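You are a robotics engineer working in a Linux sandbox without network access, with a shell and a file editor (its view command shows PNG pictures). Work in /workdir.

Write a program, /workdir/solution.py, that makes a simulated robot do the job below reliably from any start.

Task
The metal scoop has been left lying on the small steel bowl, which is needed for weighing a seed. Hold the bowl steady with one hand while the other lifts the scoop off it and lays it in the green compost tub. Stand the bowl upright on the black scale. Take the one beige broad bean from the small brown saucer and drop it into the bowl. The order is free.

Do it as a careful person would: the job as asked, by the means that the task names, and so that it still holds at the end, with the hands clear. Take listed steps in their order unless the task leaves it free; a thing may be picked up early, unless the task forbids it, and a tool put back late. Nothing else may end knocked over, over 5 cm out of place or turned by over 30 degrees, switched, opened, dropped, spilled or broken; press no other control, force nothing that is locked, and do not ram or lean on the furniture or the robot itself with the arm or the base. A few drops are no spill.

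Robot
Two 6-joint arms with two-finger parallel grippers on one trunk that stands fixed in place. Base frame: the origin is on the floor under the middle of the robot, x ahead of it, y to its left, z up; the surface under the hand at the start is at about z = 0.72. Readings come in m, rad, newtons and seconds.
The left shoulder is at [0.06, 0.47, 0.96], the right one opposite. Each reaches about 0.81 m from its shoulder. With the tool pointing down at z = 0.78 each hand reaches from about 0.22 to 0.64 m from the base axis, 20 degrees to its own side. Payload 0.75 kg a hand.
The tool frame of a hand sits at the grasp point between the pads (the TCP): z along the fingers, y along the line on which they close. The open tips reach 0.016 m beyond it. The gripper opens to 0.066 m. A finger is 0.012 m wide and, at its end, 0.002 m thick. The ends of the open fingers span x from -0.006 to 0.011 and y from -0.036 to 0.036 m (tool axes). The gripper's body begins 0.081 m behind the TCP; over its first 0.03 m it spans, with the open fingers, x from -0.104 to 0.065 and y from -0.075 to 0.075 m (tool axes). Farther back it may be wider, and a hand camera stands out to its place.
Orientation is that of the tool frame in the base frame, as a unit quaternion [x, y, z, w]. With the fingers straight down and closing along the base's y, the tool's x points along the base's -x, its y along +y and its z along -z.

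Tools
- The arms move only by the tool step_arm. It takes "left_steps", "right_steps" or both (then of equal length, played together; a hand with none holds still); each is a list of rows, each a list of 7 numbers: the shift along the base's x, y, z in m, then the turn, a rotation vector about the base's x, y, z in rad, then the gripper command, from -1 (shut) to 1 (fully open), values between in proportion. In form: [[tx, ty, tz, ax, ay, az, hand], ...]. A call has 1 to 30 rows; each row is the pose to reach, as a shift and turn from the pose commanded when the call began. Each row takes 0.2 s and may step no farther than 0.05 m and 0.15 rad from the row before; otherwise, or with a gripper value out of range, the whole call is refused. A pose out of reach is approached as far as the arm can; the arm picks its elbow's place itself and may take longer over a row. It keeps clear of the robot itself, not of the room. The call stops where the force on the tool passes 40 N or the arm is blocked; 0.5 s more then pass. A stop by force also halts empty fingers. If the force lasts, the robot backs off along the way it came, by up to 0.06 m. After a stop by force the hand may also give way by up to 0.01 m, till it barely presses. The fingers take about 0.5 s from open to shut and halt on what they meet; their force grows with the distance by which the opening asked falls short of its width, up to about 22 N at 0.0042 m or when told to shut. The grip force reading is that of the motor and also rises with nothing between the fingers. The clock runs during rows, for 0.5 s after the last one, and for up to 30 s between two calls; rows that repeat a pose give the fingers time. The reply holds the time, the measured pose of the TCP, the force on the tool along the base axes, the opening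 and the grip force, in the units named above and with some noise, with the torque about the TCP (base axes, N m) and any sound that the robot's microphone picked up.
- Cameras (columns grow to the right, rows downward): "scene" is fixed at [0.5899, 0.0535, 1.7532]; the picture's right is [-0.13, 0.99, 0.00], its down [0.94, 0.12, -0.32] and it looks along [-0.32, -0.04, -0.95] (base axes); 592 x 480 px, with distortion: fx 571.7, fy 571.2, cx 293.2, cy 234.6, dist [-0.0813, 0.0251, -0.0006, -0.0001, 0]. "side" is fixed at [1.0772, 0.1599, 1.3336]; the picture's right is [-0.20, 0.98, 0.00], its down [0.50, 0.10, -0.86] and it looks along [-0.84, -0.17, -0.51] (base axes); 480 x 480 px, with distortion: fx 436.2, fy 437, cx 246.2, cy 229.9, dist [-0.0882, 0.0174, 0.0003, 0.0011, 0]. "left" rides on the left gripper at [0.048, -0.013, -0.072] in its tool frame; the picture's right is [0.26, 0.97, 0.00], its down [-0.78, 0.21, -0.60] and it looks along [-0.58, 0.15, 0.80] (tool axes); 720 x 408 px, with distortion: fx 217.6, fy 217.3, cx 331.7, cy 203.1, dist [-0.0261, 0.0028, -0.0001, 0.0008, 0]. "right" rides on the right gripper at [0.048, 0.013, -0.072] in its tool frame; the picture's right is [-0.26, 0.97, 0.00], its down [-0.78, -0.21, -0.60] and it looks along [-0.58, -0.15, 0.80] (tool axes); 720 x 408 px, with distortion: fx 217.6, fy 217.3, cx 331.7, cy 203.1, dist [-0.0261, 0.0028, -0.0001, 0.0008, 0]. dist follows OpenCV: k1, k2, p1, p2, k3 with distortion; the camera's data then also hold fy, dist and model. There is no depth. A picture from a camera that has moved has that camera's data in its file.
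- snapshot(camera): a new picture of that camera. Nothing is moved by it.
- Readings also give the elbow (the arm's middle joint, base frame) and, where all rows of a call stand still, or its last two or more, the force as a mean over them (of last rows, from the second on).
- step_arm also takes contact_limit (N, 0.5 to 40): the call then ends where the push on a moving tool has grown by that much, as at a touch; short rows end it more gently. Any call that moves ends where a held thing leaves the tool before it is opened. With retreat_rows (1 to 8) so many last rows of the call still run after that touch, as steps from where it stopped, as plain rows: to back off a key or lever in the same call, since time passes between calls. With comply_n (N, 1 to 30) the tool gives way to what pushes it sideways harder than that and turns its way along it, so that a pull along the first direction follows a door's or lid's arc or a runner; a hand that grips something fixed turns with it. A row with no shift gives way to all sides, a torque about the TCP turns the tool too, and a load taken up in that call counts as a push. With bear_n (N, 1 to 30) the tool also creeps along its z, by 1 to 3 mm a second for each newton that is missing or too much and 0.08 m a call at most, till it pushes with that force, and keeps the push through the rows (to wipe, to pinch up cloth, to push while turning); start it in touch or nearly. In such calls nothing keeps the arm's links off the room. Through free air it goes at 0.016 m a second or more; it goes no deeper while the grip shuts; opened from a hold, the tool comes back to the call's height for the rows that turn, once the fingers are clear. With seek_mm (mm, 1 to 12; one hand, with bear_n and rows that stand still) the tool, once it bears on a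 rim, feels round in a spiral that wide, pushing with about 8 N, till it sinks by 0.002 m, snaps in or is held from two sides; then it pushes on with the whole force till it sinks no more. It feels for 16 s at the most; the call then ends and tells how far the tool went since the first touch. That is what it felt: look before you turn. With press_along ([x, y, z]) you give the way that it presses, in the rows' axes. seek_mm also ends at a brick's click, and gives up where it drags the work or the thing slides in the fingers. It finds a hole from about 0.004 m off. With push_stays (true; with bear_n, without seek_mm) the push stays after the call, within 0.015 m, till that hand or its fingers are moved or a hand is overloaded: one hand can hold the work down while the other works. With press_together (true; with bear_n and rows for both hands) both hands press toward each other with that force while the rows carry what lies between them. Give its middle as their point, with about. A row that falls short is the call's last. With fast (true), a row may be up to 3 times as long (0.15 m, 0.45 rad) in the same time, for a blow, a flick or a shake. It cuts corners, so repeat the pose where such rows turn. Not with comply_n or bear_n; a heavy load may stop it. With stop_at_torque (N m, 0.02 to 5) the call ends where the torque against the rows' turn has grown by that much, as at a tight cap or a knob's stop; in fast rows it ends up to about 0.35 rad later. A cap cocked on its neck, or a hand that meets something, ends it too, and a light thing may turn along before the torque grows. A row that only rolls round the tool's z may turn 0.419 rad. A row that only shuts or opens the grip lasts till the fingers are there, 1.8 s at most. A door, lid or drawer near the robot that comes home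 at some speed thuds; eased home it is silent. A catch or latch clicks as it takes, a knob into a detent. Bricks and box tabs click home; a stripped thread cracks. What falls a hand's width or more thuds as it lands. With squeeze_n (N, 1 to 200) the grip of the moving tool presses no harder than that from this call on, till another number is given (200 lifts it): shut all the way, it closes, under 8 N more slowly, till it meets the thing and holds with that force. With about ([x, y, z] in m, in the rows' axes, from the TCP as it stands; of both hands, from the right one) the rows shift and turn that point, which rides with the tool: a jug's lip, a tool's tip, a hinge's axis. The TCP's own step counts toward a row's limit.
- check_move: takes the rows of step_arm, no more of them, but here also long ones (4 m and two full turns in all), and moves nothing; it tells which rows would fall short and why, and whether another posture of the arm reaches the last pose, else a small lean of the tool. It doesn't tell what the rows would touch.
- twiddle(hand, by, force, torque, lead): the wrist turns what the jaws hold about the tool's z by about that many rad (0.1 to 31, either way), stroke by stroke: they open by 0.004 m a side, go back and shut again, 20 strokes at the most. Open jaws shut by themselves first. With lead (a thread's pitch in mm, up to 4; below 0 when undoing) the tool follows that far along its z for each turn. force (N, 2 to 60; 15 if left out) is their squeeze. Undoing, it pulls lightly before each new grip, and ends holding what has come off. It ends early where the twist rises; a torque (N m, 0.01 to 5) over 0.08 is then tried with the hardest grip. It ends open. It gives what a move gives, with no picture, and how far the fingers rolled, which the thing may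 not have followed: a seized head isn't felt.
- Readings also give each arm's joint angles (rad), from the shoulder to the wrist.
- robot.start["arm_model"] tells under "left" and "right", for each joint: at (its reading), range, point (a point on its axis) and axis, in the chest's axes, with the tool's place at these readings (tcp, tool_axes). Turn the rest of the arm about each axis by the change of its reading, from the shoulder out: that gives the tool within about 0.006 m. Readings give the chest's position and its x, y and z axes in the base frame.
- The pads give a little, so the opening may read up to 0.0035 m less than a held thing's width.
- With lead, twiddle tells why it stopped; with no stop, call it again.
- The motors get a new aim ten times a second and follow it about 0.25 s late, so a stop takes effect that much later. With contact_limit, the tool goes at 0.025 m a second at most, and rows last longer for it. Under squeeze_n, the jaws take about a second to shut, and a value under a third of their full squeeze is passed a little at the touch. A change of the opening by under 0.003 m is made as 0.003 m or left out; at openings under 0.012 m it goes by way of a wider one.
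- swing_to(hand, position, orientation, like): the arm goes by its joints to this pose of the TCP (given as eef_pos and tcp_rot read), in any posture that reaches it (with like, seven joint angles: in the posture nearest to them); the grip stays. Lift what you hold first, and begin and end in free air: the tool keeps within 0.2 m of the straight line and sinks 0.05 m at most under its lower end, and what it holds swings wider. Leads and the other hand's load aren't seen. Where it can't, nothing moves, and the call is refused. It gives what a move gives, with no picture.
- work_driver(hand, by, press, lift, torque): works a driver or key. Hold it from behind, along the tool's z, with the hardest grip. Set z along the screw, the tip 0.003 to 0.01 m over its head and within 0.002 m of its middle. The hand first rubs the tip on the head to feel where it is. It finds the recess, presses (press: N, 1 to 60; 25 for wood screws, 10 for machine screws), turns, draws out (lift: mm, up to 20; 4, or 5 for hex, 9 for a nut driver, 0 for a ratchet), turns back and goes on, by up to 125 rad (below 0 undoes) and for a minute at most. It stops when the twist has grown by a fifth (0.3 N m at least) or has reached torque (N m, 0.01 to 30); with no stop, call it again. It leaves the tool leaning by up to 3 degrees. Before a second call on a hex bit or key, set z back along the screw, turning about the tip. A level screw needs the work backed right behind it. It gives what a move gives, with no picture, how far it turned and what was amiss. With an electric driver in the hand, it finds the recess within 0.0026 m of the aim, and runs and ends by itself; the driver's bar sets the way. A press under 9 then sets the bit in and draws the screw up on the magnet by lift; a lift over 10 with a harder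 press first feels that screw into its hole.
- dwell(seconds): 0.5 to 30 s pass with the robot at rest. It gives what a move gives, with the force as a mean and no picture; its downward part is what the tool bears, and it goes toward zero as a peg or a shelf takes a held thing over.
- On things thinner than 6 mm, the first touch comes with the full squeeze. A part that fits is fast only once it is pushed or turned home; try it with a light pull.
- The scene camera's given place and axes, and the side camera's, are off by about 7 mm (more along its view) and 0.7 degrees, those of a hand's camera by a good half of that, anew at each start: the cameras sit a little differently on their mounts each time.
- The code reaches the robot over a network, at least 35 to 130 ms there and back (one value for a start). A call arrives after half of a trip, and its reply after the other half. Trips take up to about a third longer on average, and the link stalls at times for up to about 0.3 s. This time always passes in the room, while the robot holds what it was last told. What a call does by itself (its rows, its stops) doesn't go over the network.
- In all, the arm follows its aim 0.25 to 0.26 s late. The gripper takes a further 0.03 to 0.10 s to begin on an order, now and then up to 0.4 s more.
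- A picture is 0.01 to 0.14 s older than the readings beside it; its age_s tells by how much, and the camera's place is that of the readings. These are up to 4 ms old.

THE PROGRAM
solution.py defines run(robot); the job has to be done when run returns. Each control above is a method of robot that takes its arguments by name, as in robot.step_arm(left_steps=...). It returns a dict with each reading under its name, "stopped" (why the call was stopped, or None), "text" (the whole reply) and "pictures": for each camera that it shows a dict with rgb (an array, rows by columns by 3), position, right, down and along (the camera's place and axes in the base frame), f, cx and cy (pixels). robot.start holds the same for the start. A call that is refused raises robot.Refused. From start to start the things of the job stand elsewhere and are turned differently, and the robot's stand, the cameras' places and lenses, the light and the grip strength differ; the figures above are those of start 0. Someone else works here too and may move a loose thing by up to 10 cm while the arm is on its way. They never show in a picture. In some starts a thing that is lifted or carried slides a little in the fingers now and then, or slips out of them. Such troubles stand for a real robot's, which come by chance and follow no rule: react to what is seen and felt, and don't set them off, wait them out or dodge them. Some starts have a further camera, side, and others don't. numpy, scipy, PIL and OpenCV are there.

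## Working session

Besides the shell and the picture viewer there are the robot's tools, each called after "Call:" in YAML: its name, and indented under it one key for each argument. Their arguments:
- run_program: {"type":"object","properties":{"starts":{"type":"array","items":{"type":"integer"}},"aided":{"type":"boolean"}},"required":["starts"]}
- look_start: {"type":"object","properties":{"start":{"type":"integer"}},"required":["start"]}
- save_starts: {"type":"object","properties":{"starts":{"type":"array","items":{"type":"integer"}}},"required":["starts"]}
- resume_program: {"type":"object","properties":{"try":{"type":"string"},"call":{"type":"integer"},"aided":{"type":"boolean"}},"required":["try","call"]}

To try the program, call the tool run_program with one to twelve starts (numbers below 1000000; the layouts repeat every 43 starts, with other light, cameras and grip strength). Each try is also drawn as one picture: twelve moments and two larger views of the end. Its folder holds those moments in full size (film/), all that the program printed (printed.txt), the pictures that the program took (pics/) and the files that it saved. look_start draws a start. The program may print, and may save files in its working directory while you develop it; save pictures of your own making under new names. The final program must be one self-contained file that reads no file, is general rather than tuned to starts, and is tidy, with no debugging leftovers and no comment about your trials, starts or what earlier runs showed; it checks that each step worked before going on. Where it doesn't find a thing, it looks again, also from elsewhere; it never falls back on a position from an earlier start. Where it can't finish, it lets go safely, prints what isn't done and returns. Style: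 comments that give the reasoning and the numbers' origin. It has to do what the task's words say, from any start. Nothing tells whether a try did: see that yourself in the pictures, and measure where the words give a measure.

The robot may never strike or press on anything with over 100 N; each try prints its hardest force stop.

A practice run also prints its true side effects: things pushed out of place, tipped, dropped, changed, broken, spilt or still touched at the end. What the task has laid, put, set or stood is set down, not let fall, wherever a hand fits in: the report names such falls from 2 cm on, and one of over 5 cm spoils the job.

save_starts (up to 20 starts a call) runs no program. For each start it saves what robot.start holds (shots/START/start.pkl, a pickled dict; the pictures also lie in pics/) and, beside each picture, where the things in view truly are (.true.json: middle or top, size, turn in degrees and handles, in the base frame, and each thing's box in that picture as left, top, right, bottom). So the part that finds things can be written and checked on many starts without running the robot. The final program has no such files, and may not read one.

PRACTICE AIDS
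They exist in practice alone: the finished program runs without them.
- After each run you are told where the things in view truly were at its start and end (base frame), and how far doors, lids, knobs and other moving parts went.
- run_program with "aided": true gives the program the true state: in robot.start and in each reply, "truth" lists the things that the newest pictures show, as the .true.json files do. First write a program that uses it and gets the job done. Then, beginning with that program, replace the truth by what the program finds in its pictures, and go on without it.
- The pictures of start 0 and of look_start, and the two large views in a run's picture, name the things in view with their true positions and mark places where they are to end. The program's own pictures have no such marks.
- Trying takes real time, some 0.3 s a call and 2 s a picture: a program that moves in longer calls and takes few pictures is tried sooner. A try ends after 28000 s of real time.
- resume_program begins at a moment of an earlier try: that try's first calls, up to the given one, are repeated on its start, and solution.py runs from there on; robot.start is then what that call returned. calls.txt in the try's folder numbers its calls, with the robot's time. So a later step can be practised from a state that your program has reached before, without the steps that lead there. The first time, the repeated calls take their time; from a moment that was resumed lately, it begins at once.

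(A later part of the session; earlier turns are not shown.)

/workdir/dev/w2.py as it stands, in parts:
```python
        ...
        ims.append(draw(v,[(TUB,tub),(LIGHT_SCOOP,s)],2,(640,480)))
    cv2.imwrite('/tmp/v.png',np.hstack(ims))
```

View /workdir/runs/036_start9039/film.png

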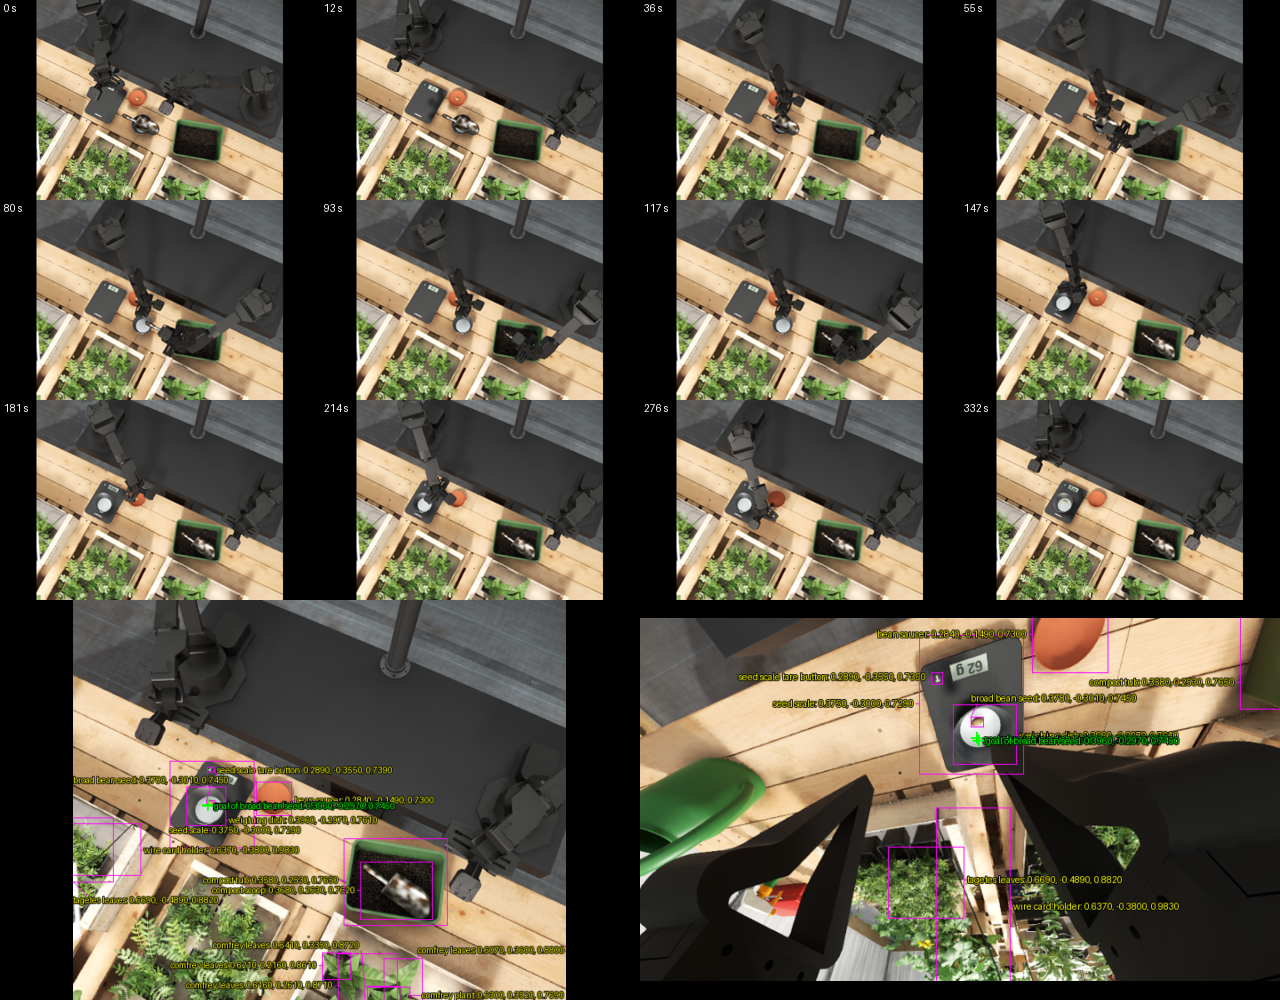

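```bash
cd /workdir && cut -c1-220 runs/036_start9039/calls.txt | sed -n 115,190p; ls runs/036_start9039/pics | grep png | tail -32
```

```text
115 174.0 s snapshot
116 180.7 s step_arm
117 180.7 s snapshot
118 181.6 s check_move
119 183.2 s step_arm
120 183.2 s snapshot
121 187.2 s step_arm
122 187.2 s snapshot
123 190.6 s step_arm
124 190.7 s snapshot
125 193.6 s step_arm
126 194.6 s step_arm
127 195.5 s step_arm
128 196.5 s step_arm
129 197.5 s step_arm
130 200.2 s step_arm
131 202.2 s step_arm
132 204.4 s step_arm
133 206.7 s step_arm
134 207.5 s step_arm
135 209.2 s step_arm
136 210.0 s step_arm
137 212.0 s step_arm
138 213.9 s step_arm
139 215.3 s step_arm
140 220.5 s step_arm
141 220.6 s snapshot
142 228.2 s step_arm
143 228.3 s snapshot
144 231.2 s step_arm
145 232.3 s step_arm
146 238.2 s step_arm
147 238.2 s snapshot
148 244.6 s step_arm
149 244.7 s snapshot
150 247.4 s step_arm
151 248.6 s step_arm
152 254.3 s step_arm
153 254.4 s snapshot
154 260.8 s step_arm
155 260.9 s snapshot
156 261.6 s check_move
157 267.8 s step_arm
158 267.8 s snapshot
159 271.2 s step_arm
160 271.2 s snapshot
161 273.9 s step_arm
162 274.0 s snapshot
163 276.4 s step_arm
164 277.3 s step_arm
165 278.3 s step_arm
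166 279.2 s step_arm
167 280.2 s step_arm
168 281.2 s step_arm
169 282.1 s step_arm
170 284.9 s step_arm
171 286.9 s step_arm
172 289.1 s step_arm
173 291.1 s step_arm
174 297.0 s step_arm
175 297.1 s snapshot
176 300.7 s step_arm
177 303.5 s step_arm
178 306.0 s step_arm
179 308.0 s step_arm
180 309.2 s step_arm
181 315.0 s step_arm
182 315.0 s snapshot
183 322.5 s step_arm
184 322.6 s snapshot
185 325.3 s step_arm
186 326.5 s step_arm
187 332.3 s step_arm
029_right.png
040_left.png
042_left.png
045_left.png
062_scene.png
068_scene.png
104_left.png
106_scene.png
107_side.png
109_right.png
114_right.png
117_right.png
118_right.png
133_right.png
135_scene.png
137_right.png
140_right.png
143_right.png
145_right.png
148_right.png
167_right.png
170_right.png
174_right.png
177_right.png
181_right.png
184_right.png
187_right.png
189_right.png
191_right.png
206_right.png
214_right.png
216_right.png
```

```bash
cd /workdir && python - <<'E'
import cv2,numpy as np
n=['148','167','174','177','184','191','206','216']
ims=[cv2.putText(cv2.imread(f'runs/036_start9039/pics/{k}_right.png')[:300,120:560].copy(),k,(5,25),0,.8,(0,255,255),2) for k in n]
cv2.imwrite('/tmp/v.png',np.vstack([np.hstack(ims[:4]),np.hstack(ims[4:])]))
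ims=[cv2.imread(f'runs/036_start{s}/film.png') for s in (9038,9040,9041,9042,9043,9044,9045)]
print(ims[0].shape)
E
```

```text
(1000, 1280, 3)
```

View /tmp/v.png

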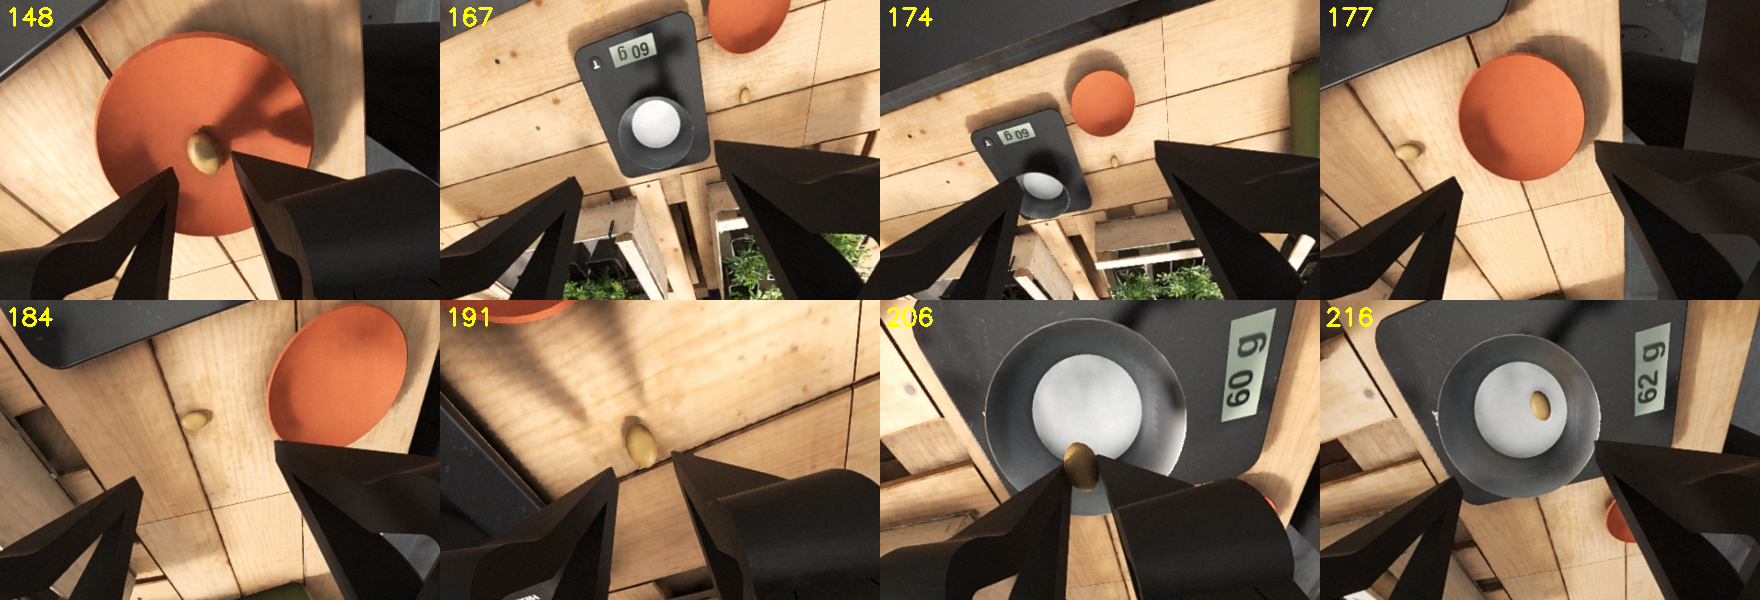

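```bash
cd /workdir && cat > dev/ends.py <<'E'
import cv2,numpy as np,sys,glob
rows=[]
for d in sorted(glob.glob(f'/workdir/runs/{sys.argv[1]}_start*')):
    im=cv2.imread(d+'/film.png')
    mid=np.vstack([im[0:200,960:1280],im[200:400,0:320]])
    row=np.hstack([mid,im[600:]]); cv2.putText(row,d.split('start')[-1],(330,30),0,1,(255,255,255),2)
    rows.append(cv2.resize(row,None,fx=.6,fy=.6,interpolation=cv2.INTER_AREA))
if len(rows)%2: rows.append(rows[0]*0)
cv2.imwrite('/tmp/v.png',np.vstack([np.hstack(rows[k:k+2]) for k in range(0,len(rows),2)]))
E
python dev/ends.py 036
```

```text
(no output)
```

View /tmp/v.png

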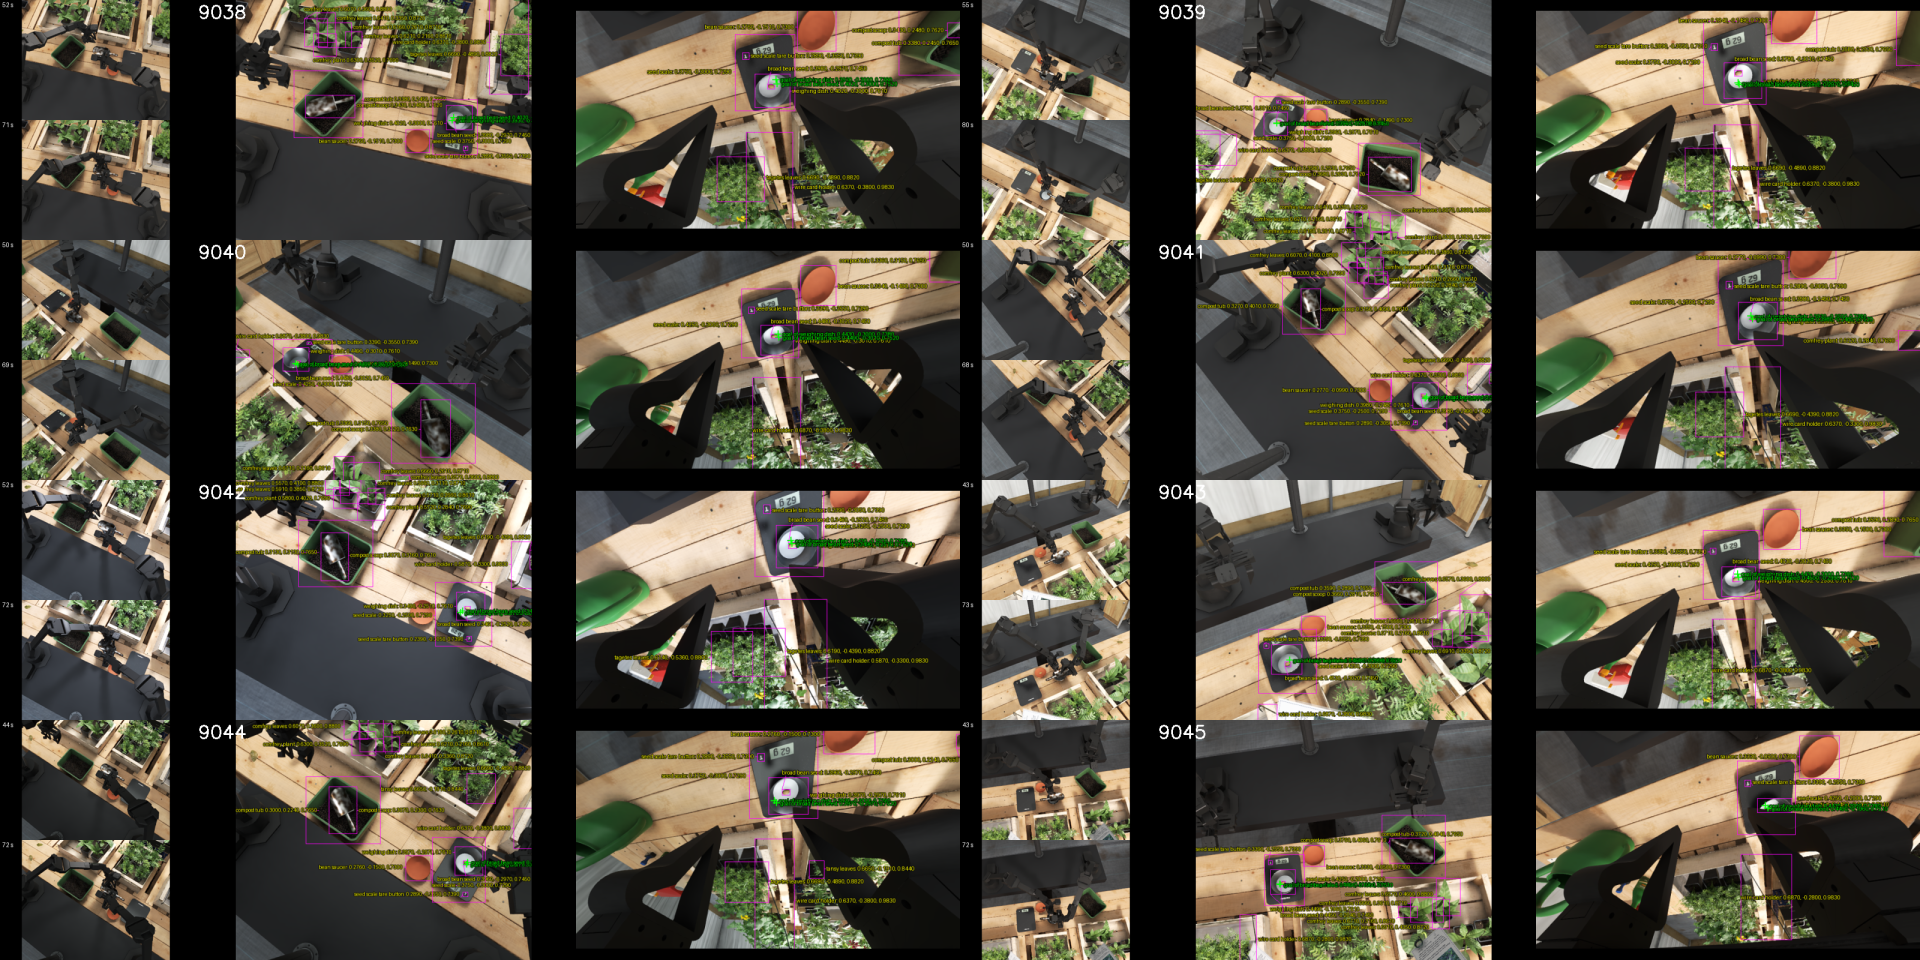

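Call:
run_program:
  starts: [9046,9047,9048,9049,9050,9051,9052,9053]

```text
start 9046: the program ran to its end; ended at 248 s after 147 calls; force stops 0; side effects: none; picture: runs/037_start9046/film.png
truly, at the start (base frame, m): weighing dish middle [0.455, 0.0, 0.743], turned -90.0 degrees; compost scoop middle [0.455, -0.009, 0.778], turned -89.0 degrees; compost tub middle [0.371, 0.253, 0.765], turned -86.0 degrees; seed scale pan top [0.443, -0.25, 0.738], turned -90.0 degrees; broad bean seed middle [0.33, -0.1, 0.727], turned -90.0 degrees; bean saucer middle [0.33, -0.1, 0.73], turned -90.0 degrees; comfrey leaves middle [0.671, 0.266, 0.861], turned to 0.0 degrees (shut 0.0, open 75.0); seed scale tare button middle [0.339, -0.305, 0.739], slid to -0.0 (shut 0.0, open 0.002); comfrey leaves middle [0.666, 0.311, 0.871], turned to 0.2 degrees (shut 0.0, open 75.0); seed scale middle [0.425, -0.25, 0.729], turned -90.0 degrees; tansy leaves middle [0.69, 0.033, 0.844], turned to -0.0 degrees (shut 0.0, open 75.0); tansy leaves middle [0.675, -0.02, 0.842], turned to 0.3 degrees (shut 0.0, open 75.0)
truly, at the end (base frame, m): weighing dish middle [0.44, -0.249, 0.761], turned -141.0 degrees; compost scoop middle [0.362, 0.247, 0.763], turned -116.0 degrees; compost tub middle [0.371, 0.253, 0.765], turned -86.0 degrees; seed scale pan top [0.443, -0.25, 0.738], turned -90.0 degrees; broad bean seed middle [0.446, -0.252, 0.745], turned -94.0 degrees; seed scale tare button middle [0.339, -0.305, 0.739], slid to -0.0 (shut 0.0, open 0.002); seed scale middle [0.425, -0.25, 0.729], turned -90.0 degrees; bean saucer middle [0.326, -0.1, 0.73], turned -89.0 degrees; comfrey leaves middle [0.657, 0.41, 0.88], turned to 0.6 degrees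 (shut 0.0, open 75.0); wire card holder middle [0.687, -0.33, 0.983], turned -90.0 degrees; comfrey leaves middle [0.666, 0.311, 0.871], turned to 0.2 degrees (shut 0.0, open 75.0); comfrey leaves middle [0.671, 0.266, 0.861], turned to 0.0 degrees (shut 0.0, open 75.0); comfrey leaves middle [0.691, 0.386, 0.872], turned to -0.3 degrees (shut 0.0, open 75.0)
truly, parts that move: comfrey leaves turns from 0 (shut) to 75 (open) degrees: 0 at the start, 0 to 0.2 on the way, 0 at the end; seed scale tare button slides from 0 (shut) to 2 (open) mm: -0 at the start, -0 to -0 on the way, -0 at the end; tansy leaves turns from 0 (shut) to 75 (open) degrees: -0 at the start, -0 to 0.3 on the way, -0 at the end; comfrey leaves turns from 0 (shut) to 75 (open) degrees: 0.6 at the start, -0.3 to 0.6 on the way, -0.3 at the end; tansy leaves turns from 0 (shut) to 75 (open) degrees: -0 at the start, -0 to 0.3 on the way, 0.3 at the end; tansy leaves turns from 0 (shut) to 75 (open) degrees: 0.1 at the start, 0 to 0.1 on the way, 0 at the end; tagetes leaves turns from 0 (shut) to 75 (open) degrees: 0.1 at the start, 0.1 to 0.1 on the way, 0.1 at the end; comfrey leaves turns from 0 (shut) to 75 (open) degrees: 0.6 at the start, 0 to 0.6 on the way, 0.6 at the end
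Done.

start 9047: the program ran to its end; ended at 246 s after 152 calls; force stops 0; side effects: none; picture: runs/037_start9047/film.png
truly, at the start (base frame, m): weighing dish middle [0.455, 0.05, 0.743], turned -90.0 degrees; compost scoop middle [0.455, 0.041, 0.778], turned -89.0 degrees; compost tub middle [0.347, 0.379, 0.765], turned -101.0 degrees; seed scale pan top [0.443, -0.2, 0.738], turned -90.0 degrees; broad bean seed middle [0.33, -0.05, 0.727], turned -90.0 degrees; bean saucer middle [0.33, -0.05, 0.73], turned -90.0 degrees; seed scale tare button middle [0.339, -0.255, 0.739], slid to -0.0 (shut 0.0, open 0.002); seed scale middle [0.425, -0.2, 0.729], turned -90.0 degrees; comfrey leaves middle [0.671, 0.316, 0.861], turned to 0.0 degrees (shut 0.0, open 75.0); comfrey leaves middle [0.666, 0.361, 0.871], turned to 0.2 degrees (shut 0.0, open 75.0); tansy leaves middle [0.69, 0.083, 0.844], turned to -0.0 degrees (shut 0.0, open 75.0)
truly, at the end (base frame, m): weighing dish middle [0.451, -0.199, 0.761], turned -135.0 degrees; compost scoop middle [0.338, 0.371, 0.761], turned -136.0 degrees; compost tub middle [0.347, 0.379, 0.765], turned -101.0 degrees; seed scale pan top [0.443, -0.2, 0.738], turned -90.0 degrees; broad bean seed middle [0.449, -0.202, 0.745], turned -92.0 degrees; seed scale tare button middle [0.339, -0.255, 0.739], slid to -0.0 (shut 0.0, open 0.002); seed scale middle [0.425, -0.2, 0.729], turned -90.0 degrees; comfrey leaves middle [0.666, 0.361, 0.871], turned to 0.2 degrees (shut 0.0, open 75.0); comfrey leaves middle [0.657, 0.46, 0.88], turned to 0.6 degrees (shut 0.0, open 75.0); wire card holder middle [0.687, -0.28, 0.983], turned -90.0 degrees; comfrey leaves middle [0.671, 0.316, 0.861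], turned to 0.0 degrees (shut 0.0, open 75.0); comfrey leaves middle [0.691, 0.436, 0.872], turned to -0.3 degrees (shut 0.0, open 75.0); bean saucer middle [0.326, -0.05, 0.73], turned -90.0 degrees
truly, parts that move: seed scale tare button slides from 0 (shut) to 2 (open) mm: -0 at the start, -0 to -0 on the way, -0 at the end; comfrey leaves turns from 0 (shut) to 75 (open) degrees: 0 at the start, 0 to 0.2 on the way, 0 at the end; tansy leaves turns from 0 (shut) to 75 (open) degrees: -0 at the start, -0 to 0.3 on the way, 0.3 at the end; comfrey leaves turns from 0 (shut) to 75 (open) degrees: 0.6 at the start, -0.3 to 0.6 on the way, -0.3 at the end; tansy leaves turns from 0 (shut) to 75 (open) degrees: 0.1 at the start, 0 to 0.1 on the way, 0 at the end; tansy leaves turns from 0 (shut) to 75 (open) degrees: 0.3 at the start, -0 to 0.3 on the way, 0.3 at the end; tagetes leaves turns from 0 (shut) to 75 (open) degrees: 0.1 at the start, 0.1 to 0.1 on the way, 0.1 at the end; comfrey leaves turns from 0 (shut) to 75 (open) degrees: 0 at the start, 0 to 0 on the way, 0 at the end
Done.

start 9048: the program ran to its end; ended at 254 s after 150 calls; force stops 0; side effects: none; picture: runs/037_start9048/film.png
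truly, at the start (base frame, m): weighing dish middle [0.405, 0.05, 0.743], turned -90.0 degrees; compost scoop middle [0.405, 0.041, 0.778], turned -89.0 degrees; compost tub middle [0.327, 0.302, 0.765], turned 2.0 degrees; seed scale pan top [0.393, -0.2, 0.738], turned -90.0 degrees; broad bean seed middle [0.28, -0.05, 0.727], turned -90.0 degrees; seed scale middle [0.375, -0.2, 0.729], turned -90.0 degrees; bean saucer middle [0.28, -0.05, 0.73], turned -90.0 degrees; seed scale tare button middle [0.289, -0.255, 0.739], slid to -0.0 (shut 0.0, open 0.002); comfrey leaves middle [0.621, 0.316, 0.861], turned to 0.0 degrees (shut 0.0, open 75.0); comfrey leaves middle [0.616, 0.361, 0.871], turned to 0.2 degrees (shut 0.0, open 75.0); wire card holder middle [0.637, -0.28, 0.983], turned -90.0 degrees; tansy leaves middle [0.64, 0.083, 0.844], turned to -0.0 degrees (shut 0.0, open 75.0); comfrey leaves middle [0.607, 0.46, 0.88], turned to 0.6 degrees (shut 0.0, open 75.0); tansy leaves middle [0.625, 0.03, 0.842], turned to 0.3 degrees (shut 0.0, open 75.0); tansy leaves middle [0.665, -0.091, 0.844], turned to 0.1 degrees (shut 0.0, open 75.0); comfrey plant middle [0.622, 0.334, 0.769], turned -93.0 degrees
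truly, at the end (base frame, m): weighing dish middle [0.396, -0.197, 0.761], turned -136.0 degrees; compost scoop middle [0.33, 0.294, 0.762], turned -156.0 degrees; compost tub middle [0.327, 0.302, 0.765], turned 3.0 degrees; seed scale pan top [0.393, -0.2, 0.738], turned -90.0 degrees; broad bean seed middle [0.392, -0.2, 0.745], turned -82.0 degrees; seed scale tare button middle [0.289, -0.255, 0.739], slid to -0.0 (shut 0.0, open 0.002); seed scale middle [0.375, -0.2, 0.729], turned -90.0 degrees; comfrey leaves middle [0.616, 0.361, 0.871], turned to 0.2 degrees (shut 0.0, open 75.0); wire card holder middle [0.637, -0.28, 0.983], turned -90.0 degrees; comfrey leaves middle [0.607, 0.46, 0.88], turned to 0.6 degrees (shut 0.0, open 75.0); comfrey leaves middle [0.621, 0.316, 0.861], turned to 0.0 degrees (shut 0.0, open 75.0); comfrey leaves middle [0.641, 0.436, 0.872], turned to -0.3 degrees (shut 0.0, open 75.0); tagetes leaves middle [0.669, -0.389, 0.882], turned to 0.1 degrees (shut 0.0, open 75.0); tagetes leaves middle [0.665, -0.486, 0.88], turned to -0.0 degrees (shut 0.0, open 75.0); comfrey plant middle [0.622, 0.334, 0.769], turned -93.0 degrees; bean saucer middle [0.284, -0.05, 0.73], turned -90.0 degrees
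truly, parts that move: seed scale tare button slides from 0 (shut) to 2 (open) mm: -0 at the start, -0 to -0 on the way, -0 at the end; comfrey leaves turns from 0 (shut) to 75 (open) degrees: 0 at the start, 0 to 0.2 on the way, 0 at the end; tansy leaves turns from 0 (shut) to 75 (open) degrees: -0 at the start, -0 to 0.3 on the way, 0.3 at the end; comfrey leaves turns from 0 (shut) to 75 (open) degrees: 0.6 at the start, -0.3 to 0.6 on the way, -0.3 at the end; tansy leaves turns from 0 (shut) to 75 (open) degrees: 0.1 at the start, 0 to 0.1 on the way, 0 at the end; tagetes leaves turns from 0 (shut) to 75 (open) degrees: 0.1 at the start, 0.1 to 0.1 on the way, 0.1 at the end; tagetes leaves turns from 0 (shut) to 75 (open) degrees: -0 at the start, -0 to -0 on the way, -0 at the end; tagetes leaves turns from 0 (shut) to 75 (open) degrees: 0.1 at the start, 0.1 to 0.1 on the way, 0.1 at the end
Done.

start 9049: the program ran to its end; ended at 239 s after 149 calls; force stops 0; side effects: none; picture: runs/037_start9049/film.png
truly, at the start (base frame, m): weighing dish middle [0.455, 0.05, 0.743], turned -90.0 degrees; compost scoop middle [0.455, 0.041, 0.778], turned -89.0 degrees; compost tub middle [0.383, 0.385, 0.765], turned -56.0 degrees; seed scale pan top [0.443, -0.2, 0.738], turned -90.0 degrees; broad bean seed middle [0.33, -0.05, 0.727], turned -90.0 degrees; bean saucer middle [0.33, -0.05, 0.73], turned -90.0 degrees; seed scale middle [0.425, -0.2, 0.729], turned -90.0 degrees; seed scale tare button middle [0.339, -0.255, 0.739], slid to -0.0 (shut 0.0, open 0.002); tansy leaves middle [0.675, 0.03, 0.842], turned to 0.3 degrees (shut 0.0, open 75.0); tansy leaves middle [0.715, -0.091, 0.844], turned to 0.1 degrees (shut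 0.0, open 75.0); wire card holder middle [0.687, -0.28, 0.983], turned -90.0 degrees; tansy leaves middle [0.716, -0.038, 0.831], turned to 0.0 degrees (shut 0.0, open 75.0); tansy leaves middle [0.69, 0.083, 0.844], turned to -0.0 degrees (shut 0.0, open 75.0); tansy plant middle [0.718, -0.069, 0.766], turned -86.0 degrees; tansy plant middle [0.688, 0.058, 0.766], turned -93.0 degrees
truly, at the end (base frame, m): weighing dish middle [0.452, -0.198, 0.761], turned -136.0 degrees; compost scoop middle [0.375, 0.379, 0.762], turned -90.0 degrees; compost tub middle [0.383, 0.385, 0.765], turned -56.0 degrees; seed scale pan top [0.443, -0.2, 0.738], turned -90.0 degrees; broad bean seed middle [0.447, -0.206, 0.745], turned -92.0 degrees; seed scale tare button middle [0.339, -0.255, 0.739], slid to -0.0 (shut 0.0, open 0.002); seed scale middle [0.425, -0.2, 0.729], turned -90.0 degrees; comfrey leaves middle [0.666, 0.361, 0.871], turned to 0.2 degrees (shut 0.0, open 75.0); comfrey leaves middle [0.657, 0.46, 0.88], turned to 0.6 degrees (shut 0.0, open 75.0); wire card holder middle [0.687, -0.28, 0.983], turned -90.0 degrees; comfrey leaves middle [0.671, 0.316, 0.861], turned to 0.0 degrees (shut 0.0, open 75.0); comfrey leaves middle [0.691, 0.436, 0.872], turned to -0.3 degrees (shut 0.0, open 75.0); bean saucer middle [0.334, -0.049, 0.73], turned -90.0 degrees
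truly, parts that move: seed scale tare button slides from 0 (shut) to 2 (open) mm: -0 at the start, -0 to -0 on the way, -0 at the end; tansy leaves turns from 0 (shut) to 75 (open) degrees: 0.3 at the start, -0 to 0.3 on the way, -0 at the end; tansy leaves turns from 0 (shut) to 75 (open) degrees: 0.1 at the start, 0 to 0.1 on the way, 0 at the end; comfrey leaves turns from 0 (shut) to 75 (open) degrees: 0.2 at the start, 0 to 0.2 on the way, 0 at the end; comfrey leaves turns from 0 (shut) to 75 (open) degrees: 0.6 at the start, -0.3 to 0.6 on the way, -0.3 at the end; tagetes leaves turns from 0 (shut) to 75 (open) degrees: 0.1 at the start, 0.1 to 0.1 on the way, 0.1 at the end; comfrey leaves turns from 0 (shut) to 75 (open) degrees: 0 at the start, 0 to 0.2 on the way, 0.2 at the end; tansy leaves turns from 0 (shut) to 75 (open) degrees: 0.3 at the start, 0.3 to 0.3 on the way, 0.3 at the end
Done.

start 9050: the program ran to its end; ended at 267 s after 163 calls; force stops 0; side effects: none; picture: runs/037_start9050/film.png
truly, at the start (base frame, m): weighing dish middle [0.355, -0.001, 0.743], turned -90.0 degrees; compost scoop middle [0.355, -0.009, 0.778], turned -89.0 degrees; compost tub middle [0.262, 0.31, 0.77], turned -8.0 degrees; seed scale pan top [0.343, -0.25, 0.738], turned -90.0 degrees; broad bean seed middle [0.23, -0.1, 0.727], turned -90.0 degrees; seed scale tare button middle [0.239, -0.305, 0.739], slid to -0.0 (shut 0.0, open 0.002); seed scale middle [0.325, -0.25, 0.729], turned -90.0 degrees; comfrey leaves middle [0.557, 0.41, 0.88], turned to 0.6 degrees (shut 0.0, open 75.0); comfrey leaves middle [0.566, 0.311, 0.871], turned to 0.2 degrees (shut 0.0, open 75.0); withered leaf middle [0.258, 0.823, 0.729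], turned 50.0 degrees; comfrey leaves middle [0.591, 0.385, 0.872], turned to -0.3 degrees (shut 0.0, open 75.0); bean saucer middle [0.23, -0.1, 0.73], turned -90.0 degrees; comfrey plant middle [0.58, 0.401, 0.769], turned -87.0 degrees; tagetes leaves middle [0.615, -0.536, 0.88], turned to -0.0 degrees (shut 0.0, open 75.0); tagetes leaves middle [0.619, -0.44, 0.882], turned to 0.1 degrees (shut 0.0, open 75.0); comfrey leaves middle [0.571, 0.266, 0.861], turned to 0.0 degrees (shut 0.0, open 75.0)
truly, at the end (base frame, m): weighing dish middle [0.354, -0.247, 0.761], turned -142.0 degrees; compost scoop middle [0.271, 0.307, 0.765], turned -44.0 degrees; compost tub middle [0.267, 0.302, 0.767], turned -13.0 degrees; seed scale pan top [0.343, -0.25, 0.738], turned -90.0 degrees; broad bean seed middle [0.355, -0.255, 0.745], turned -83.0 degrees; seed scale tare button middle [0.239, -0.305, 0.739], slid to -0.0 (shut 0.0, open 0.002); wire card holder middle [0.587, -0.331, 0.983], turned -90.0 degrees; comfrey leaves middle [0.557, 0.41, 0.88], turned to 0.6 degrees (shut 0.0, open 75.0); seed scale middle [0.325, -0.25, 0.729], turned -90.0 degrees; comfrey leaves middle [0.566, 0.311, 0.871], turned to 0.2 degrees (shut 0.0, open 75.0); comfrey leaves middle [0.571, 0.266, 0.861], turned to 0.0 degrees (shut 0.0, open 75.0); comfrey leaves middle [0.591, 0.385, 0.872], turned to -0.3 degrees (shut 0.0, open 75.0); tagetes leaves middle [0.619, -0.44, 0.882], turned to 0.1 degrees (shut 0.0, open 75.0); comfrey plant middle [0.572, 0.284, 0.769], turned -93.0 degrees; tagetes leaves middle [0.615, -0.536, 0.88], turned to -0.0 degrees (shut 0.0, open 75.0); bean saucer middle [0.255, -0.1, 0.73], turned -92.0 degrees
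truly, parts that move: seed scale tare button slides from 0 (shut) to 2 (open) mm: -0 at the start, -0 to -0 on the way, -0 at the end; comfrey leaves turns from 0 (shut) to 75 (open) degrees: 0.6 at the start, -0.3 to 0.6 on the way, -0.3 at the end; comfrey leaves turns from 0 (shut) to 75 (open) degrees: 0.2 at the start, 0 to 0.2 on the way, 0 at the end; tagetes leaves turns from 0 (shut) to 75 (open) degrees: -0 at the start, -0 to -0 on the way, -0 at the end; tagetes leaves turns from 0 (shut) to 75 (open) degrees: 0.1 at the start, 0.1 to 0.1 on the way, 0.1 at the end; tansy leaves turns from 0 (shut) to 75 (open) degrees: 0.1 at the start, 0.1 to 0.3 on the way, 0.1 at the end; tagetes leaves turns from 0 (shut) to 75 (open) degrees: 0.1 at the start, 0.1 to 0.1 on the way, 0.1 at the end; tansy leaves turns from 0 (shut) to 75 (open) degrees: 0.3 at the start, -0 to 0.3 on the way, 0.3 at the end
Done.

start 9051: the program ran to its end; ended at 239 s after 141 calls; force stops 0; side effects: none; picture: runs/037_start9051/film.png
truly, at the start (base frame, m): weighing dish middle [0.455, 0.05, 0.743], turned -90.0 degrees; compost scoop middle [0.455, 0.04, 0.778], turned -89.0 degrees; compost tub middle [0.387, 0.385, 0.765], turned 133.0 degrees; seed scale pan top [0.443, -0.2, 0.738], turned -90.0 degrees; broad bean seed middle [0.33, -0.05, 0.727], turned -90.0 degrees; seed scale middle [0.425, -0.2, 0.729], turned -90.0 degrees; seed scale tare button middle [0.339, -0.255, 0.739], slid to -0.0 (shut 0.0, open 0.002); bean saucer middle [0.33, -0.05, 0.73], turned -90.0 degrees; tansy leaves middle [0.715, -0.091, 0.844], turned to 0.1 degrees (shut 0.0, open 75.0); tansy leaves middle [0.675, 0.03, 0.842], turned to 0.3 degrees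 (shut 0.0, open 75.0); wire card holder middle [0.687, -0.28, 0.983], turned -90.0 degrees; tansy leaves middle [0.716, -0.039, 0.831], turned to 0.0 degrees (shut 0.0, open 75.0); tansy plant middle [0.718, -0.069, 0.766], turned -86.0 degrees; tansy leaves middle [0.69, 0.082, 0.844], turned to -0.0 degrees (shut 0.0, open 75.0); tansy plant middle [0.688, 0.057, 0.766], turned -93.0 degrees; tagetes leaves middle [0.719, -0.389, 0.882], turned to 0.1 degrees (shut 0.0, open 75.0)
truly, at the end (base frame, m): weighing dish middle [0.446, -0.199, 0.761], turned -138.0 degrees; compost scoop middle [0.397, 0.391, 0.761], turned -74.0 degrees; compost tub middle [0.388, 0.386, 0.765], turned 133.0 degrees; seed scale pan top [0.443, -0.2, 0.738], turned -90.0 degrees; broad bean seed middle [0.446, -0.205, 0.745], turned -90.0 degrees; seed scale tare button middle [0.339, -0.255, 0.739], slid to -0.0 (shut 0.0, open 0.002); seed scale middle [0.425, -0.2, 0.729], turned -90.0 degrees; comfrey leaves middle [0.666, 0.361, 0.871], turned to 0.2 degrees (shut 0.0, open 75.0); wire card holder middle [0.687, -0.28, 0.983], turned -90.0 degrees; comfrey leaves middle [0.657, 0.46, 0.88], turned to 0.6 degrees (shut 0.0, open 75.0); comfrey leaves middle [0.671, 0.316, 0.861], turned to 0.0 degrees (shut 0.0, open 75.0); bean saucer middle [0.337, -0.048, 0.73], turned -90.0 degrees
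truly, parts that move: seed scale tare button slides from 0 (shut) to 2 (open) mm: -0 at the start, -0 to -0 on the way, -0 at the end; tansy leaves turns from 0 (shut) to 75 (open) degrees: 0.1 at the start, 0 to 0.1 on the way, 0 at the end; tansy leaves turns from 0 (shut) to 75 (open) degrees: 0.3 at the start, -0 to 0.3 on the way, -0 at the end; tagetes leaves turns from 0 (shut) to 75 (open) degrees: 0.1 at the start, 0.1 to 0.1 on the way, 0.1 at the end; comfrey leaves turns from 0 (shut) to 75 (open) degrees: 0.2 at the start, 0 to 0.2 on the way, 0 at the end; comfrey leaves turns from 0 (shut) to 75 (open) degrees: 0.6 at the start, -0.3 to 0.6 on the way, 0.6 at the end; comfrey leaves turns from 0 (shut) to 75 (open) degrees: 0 at the start, 0 to 0.2 on the way, 0.2 at the end; tansy leaves turns from 0 (shut) to 75 (open) degrees: 0.3 at the start, 0.3 to 0.3 on the way, 0.3 at the end
Done.

start 9052: the program ran to its end; ended at 242 s after 147 calls; force stops 0; side effects: none; picture: runs/037_start9052/film.png
truly, at the start (base frame, m): weighing dish middle [0.405, -0.05, 0.743], turned -90.0 degrees; compost scoop middle [0.405, -0.06, 0.778], turned -89.0 degrees; compost tub middle [0.335, 0.334, 0.765], turned -111.0 degrees; seed scale pan top [0.393, -0.3, 0.738], turned -90.0 degrees; broad bean seed middle [0.28, -0.15, 0.727], turned -90.0 degrees; bean saucer middle [0.28, -0.15, 0.73], turned -90.0 degrees; comfrey leaves middle [0.621, 0.216, 0.861], turned to 0.0 degrees (shut 0.0, open 75.0); tansy leaves middle [0.64, -0.018, 0.844], turned to -0.0 degrees (shut 0.0, open 75.0); tansy leaves middle [0.624, -0.07, 0.842], turned to 0.3 degrees (shut 0.0, open 75.0); seed scale middle [0.375, -0.3, 0.729], turned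 -90.0 degrees; comfrey leaves middle [0.616, 0.261, 0.871], turned to 0.2 degrees (shut 0.0, open 75.0); seed scale tare button middle [0.289, -0.355, 0.739], slid to -0.0 (shut 0.0, open 0.002); tansy plant middle [0.638, -0.043, 0.766], turned -93.0 degrees; wire card holder middle [0.637, -0.38, 0.983], turned -90.0 degrees; comfrey plant middle [0.622, 0.234, 0.769], turned -93.0 degrees; comfrey leaves middle [0.607, 0.36, 0.88], turned to 0.6 degrees (shut 0.0, open 75.0)
truly, at the end (base frame, m): weighing dish middle [0.396, -0.299, 0.761], turned -137.0 degrees; compost scoop middle [0.318, 0.346, 0.761], turned -144.0 degrees; compost tub middle [0.332, 0.334, 0.765], turned -112.0 degrees; seed scale pan top [0.393, -0.3, 0.738], turned -90.0 degrees; broad bean seed middle [0.397, -0.307, 0.745], turned -85.0 degrees; seed scale tare button middle [0.289, -0.355, 0.739], slid to -0.0 (shut 0.0, open 0.002); seed scale middle [0.375, -0.3, 0.729], turned -90.0 degrees; comfrey leaves middle [0.607, 0.36, 0.88], turned to 0.6 degrees (shut 0.0, open 75.0); wire card holder middle [0.637, -0.38, 0.983], turned -90.0 degrees; bean saucer middle [0.286, -0.15, 0.73], turned -90.0 degrees; comfrey leaves middle [0.616, 0.261, 0.871], turned to 0.2 degrees (shut 0.0, open 75.0); comfrey leaves middle [0.641, 0.335, 0.872], turned to -0.3 degrees (shut 0.0, open 75.0); comfrey leaves middle [0.621, 0.216, 0.861], turned to 0.0 degrees (shut 0.0, open 75.0); tagetes leaves middle [0.669, -0.489, 0.882], turned to 0.1 degrees (shut 0.0, open 75.0); comfrey plant middle [0.63, 0.352, 0.769], turned -87.0 degrees; comfrey plant middle [0.622, 0.234, 0.769], turned -93.0 degrees
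truly, parts that move: comfrey leaves turns from 0 (shut) to 75 (open) degrees: 0 at the start, 0 to 0.2 on the way, 0 at the end; tansy leaves turns from 0 (shut) to 75 (open) degrees: -0 at the start, -0 to 0.3 on the way, 0.3 at the end; seed scale tare button slides from 0 (shut) to 2 (open) mm: -0 at the start, -0 to -0 on the way, -0 at the end; comfrey leaves turns from 0 (shut) to 75 (open) degrees: 0.6 at the start, -0.3 to 0.6 on the way, -0.3 at the end; tansy leaves turns from 0 (shut) to 75 (open) degrees: 0.1 at the start, 0 to 0.1 on the way, 0 at the end; tagetes leaves turns from 0 (shut) to 75 (open) degrees: 0.1 at the start, 0.1 to 0.1 on the way, 0.1 at the end; tansy leaves turns from 0 (shut) to 75 (open) degrees: 0.3 at the start, 0.3 to 0.3 on the way, 0.3 at the end; comfrey leaves turns from 0 (shut) to 75 (open) degrees: 0 at the start, 0 to 0.6 on the way, 0.6 at the end
Done.

start 9053: the program ran to its end; ended at 263 s after 157 calls; force stops 0; side effects: none; picture: runs/037_start9053/film.png
truly, at the start (base frame, m): weighing dish middle [0.455, -0.05, 0.743], turned -90.0 degrees; compost scoop middle [0.455, -0.06, 0.778], turned -89.0 degrees; compost tub middle [0.395, 0.245, 0.765], turned 76.0 degrees; seed scale pan top [0.443, -0.3, 0.738], turned -90.0 degrees; broad bean seed middle [0.33, -0.15, 0.727], turned -90.0 degrees; seed scale tare button middle [0.339, -0.355, 0.739], slid to -0.0 (shut 0.0, open 0.002); bean saucer middle [0.33, -0.15, 0.73], turned -90.0 degrees; seed scale middle [0.425, -0.3, 0.729], turned -90.0 degrees; comfrey leaves middle [0.671, 0.216, 0.861], turned to 0.0 degrees (shut 0.0, open 75.0); comfrey leaves middle [0.666, 0.261, 0.871], turned to 0.2 degrees (shut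 0.0, open 75.0); wire card holder middle [0.687, -0.38, 0.983], turned -90.0 degrees; tansy leaves middle [0.69, -0.018, 0.844], turned to -0.0 degrees (shut 0.0, open 75.0); tansy leaves middle [0.674, -0.07, 0.842], turned to 0.3 degrees (shut 0.0, open 75.0); comfrey leaves middle [0.657, 0.36, 0.88], turned to 0.6 degrees (shut 0.0, open 75.0); comfrey plant middle [0.672, 0.234, 0.769], turned -93.0 degrees; tansy leaves middle [0.715, -0.191, 0.844], turned to 0.1 degrees (shut 0.0, open 75.0)
truly, at the end (base frame, m): weighing dish middle [0.451, -0.296, 0.761], turned -132.0 degrees; compost scoop middle [0.378, 0.251, 0.762], turned -138.0 degrees; compost tub middle [0.389, 0.245, 0.765], turned 74.0 degrees; seed scale pan top [0.443, -0.3, 0.738], turned -90.0 degrees; broad bean seed middle [0.451, -0.297, 0.745], turned -75.0 degrees; seed scale tare button middle [0.339, -0.355, 0.739], slid to -0.0 (shut 0.0, open 0.002); seed scale middle [0.425, -0.3, 0.729], turned -90.0 degrees; bean saucer middle [0.33, -0.149, 0.73], turned -90.0 degrees; comfrey leaves middle [0.657, 0.36, 0.88], turned to 0.6 degrees (shut 0.0, open 75.0); wire card holder middle [0.687, -0.38, 0.983], turned -90.0 degrees; comfrey leaves middle [0.666, 0.261, 0.871], turned to 0.2 degrees (shut 0.0, open 75.0); comfrey leaves middle [0.691, 0.335, 0.872], turned to -0.3 degrees (shut 0.0, open 75.0); comfrey leaves middle [0.671, 0.216, 0.861], turned to 0.0 degrees (shut 0.0, open 75.0)
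truly, parts that move: seed scale tare button slides from 0 (shut) to 2 (open) mm: -0 at the start, -0 to -0 on the way, -0 at the end; comfrey leaves turns from 0 (shut) to 75 (open) degrees: 0 at the start, 0 to 0.2 on the way, 0 at the end; tansy leaves turns from 0 (shut) to 75 (open) degrees: -0 at the start, -0 to 0.3 on the way, -0 at the end; comfrey leaves turns from 0 (shut) to 75 (open) degrees: 0.6 at the start, -0.3 to 0.6 on the way, -0.3 at the end; tansy leaves turns from 0 (shut) to 75 (open) degrees: 0.1 at the start, 0 to 0.1 on the way, 0 at the end; tagetes leaves turns from 0 (shut) to 75 (open) degrees: 0.1 at the start, 0.1 to 0.1 on the way, 0.1 at the end; comfrey leaves turns from 0 (shut) to 75 (open) degrees: 0 at the start, 0 to 0.6 on the way, 0.6 at the end; tansy leaves turns from 0 (shut) to 75 (open) degrees: 0.3 at the start, 0.3 to 0.3 on the way, 0.3 at the end
Done.
```

```bash
cd /workdir && python dev/ends.py 037
```

```text
(no output)
```

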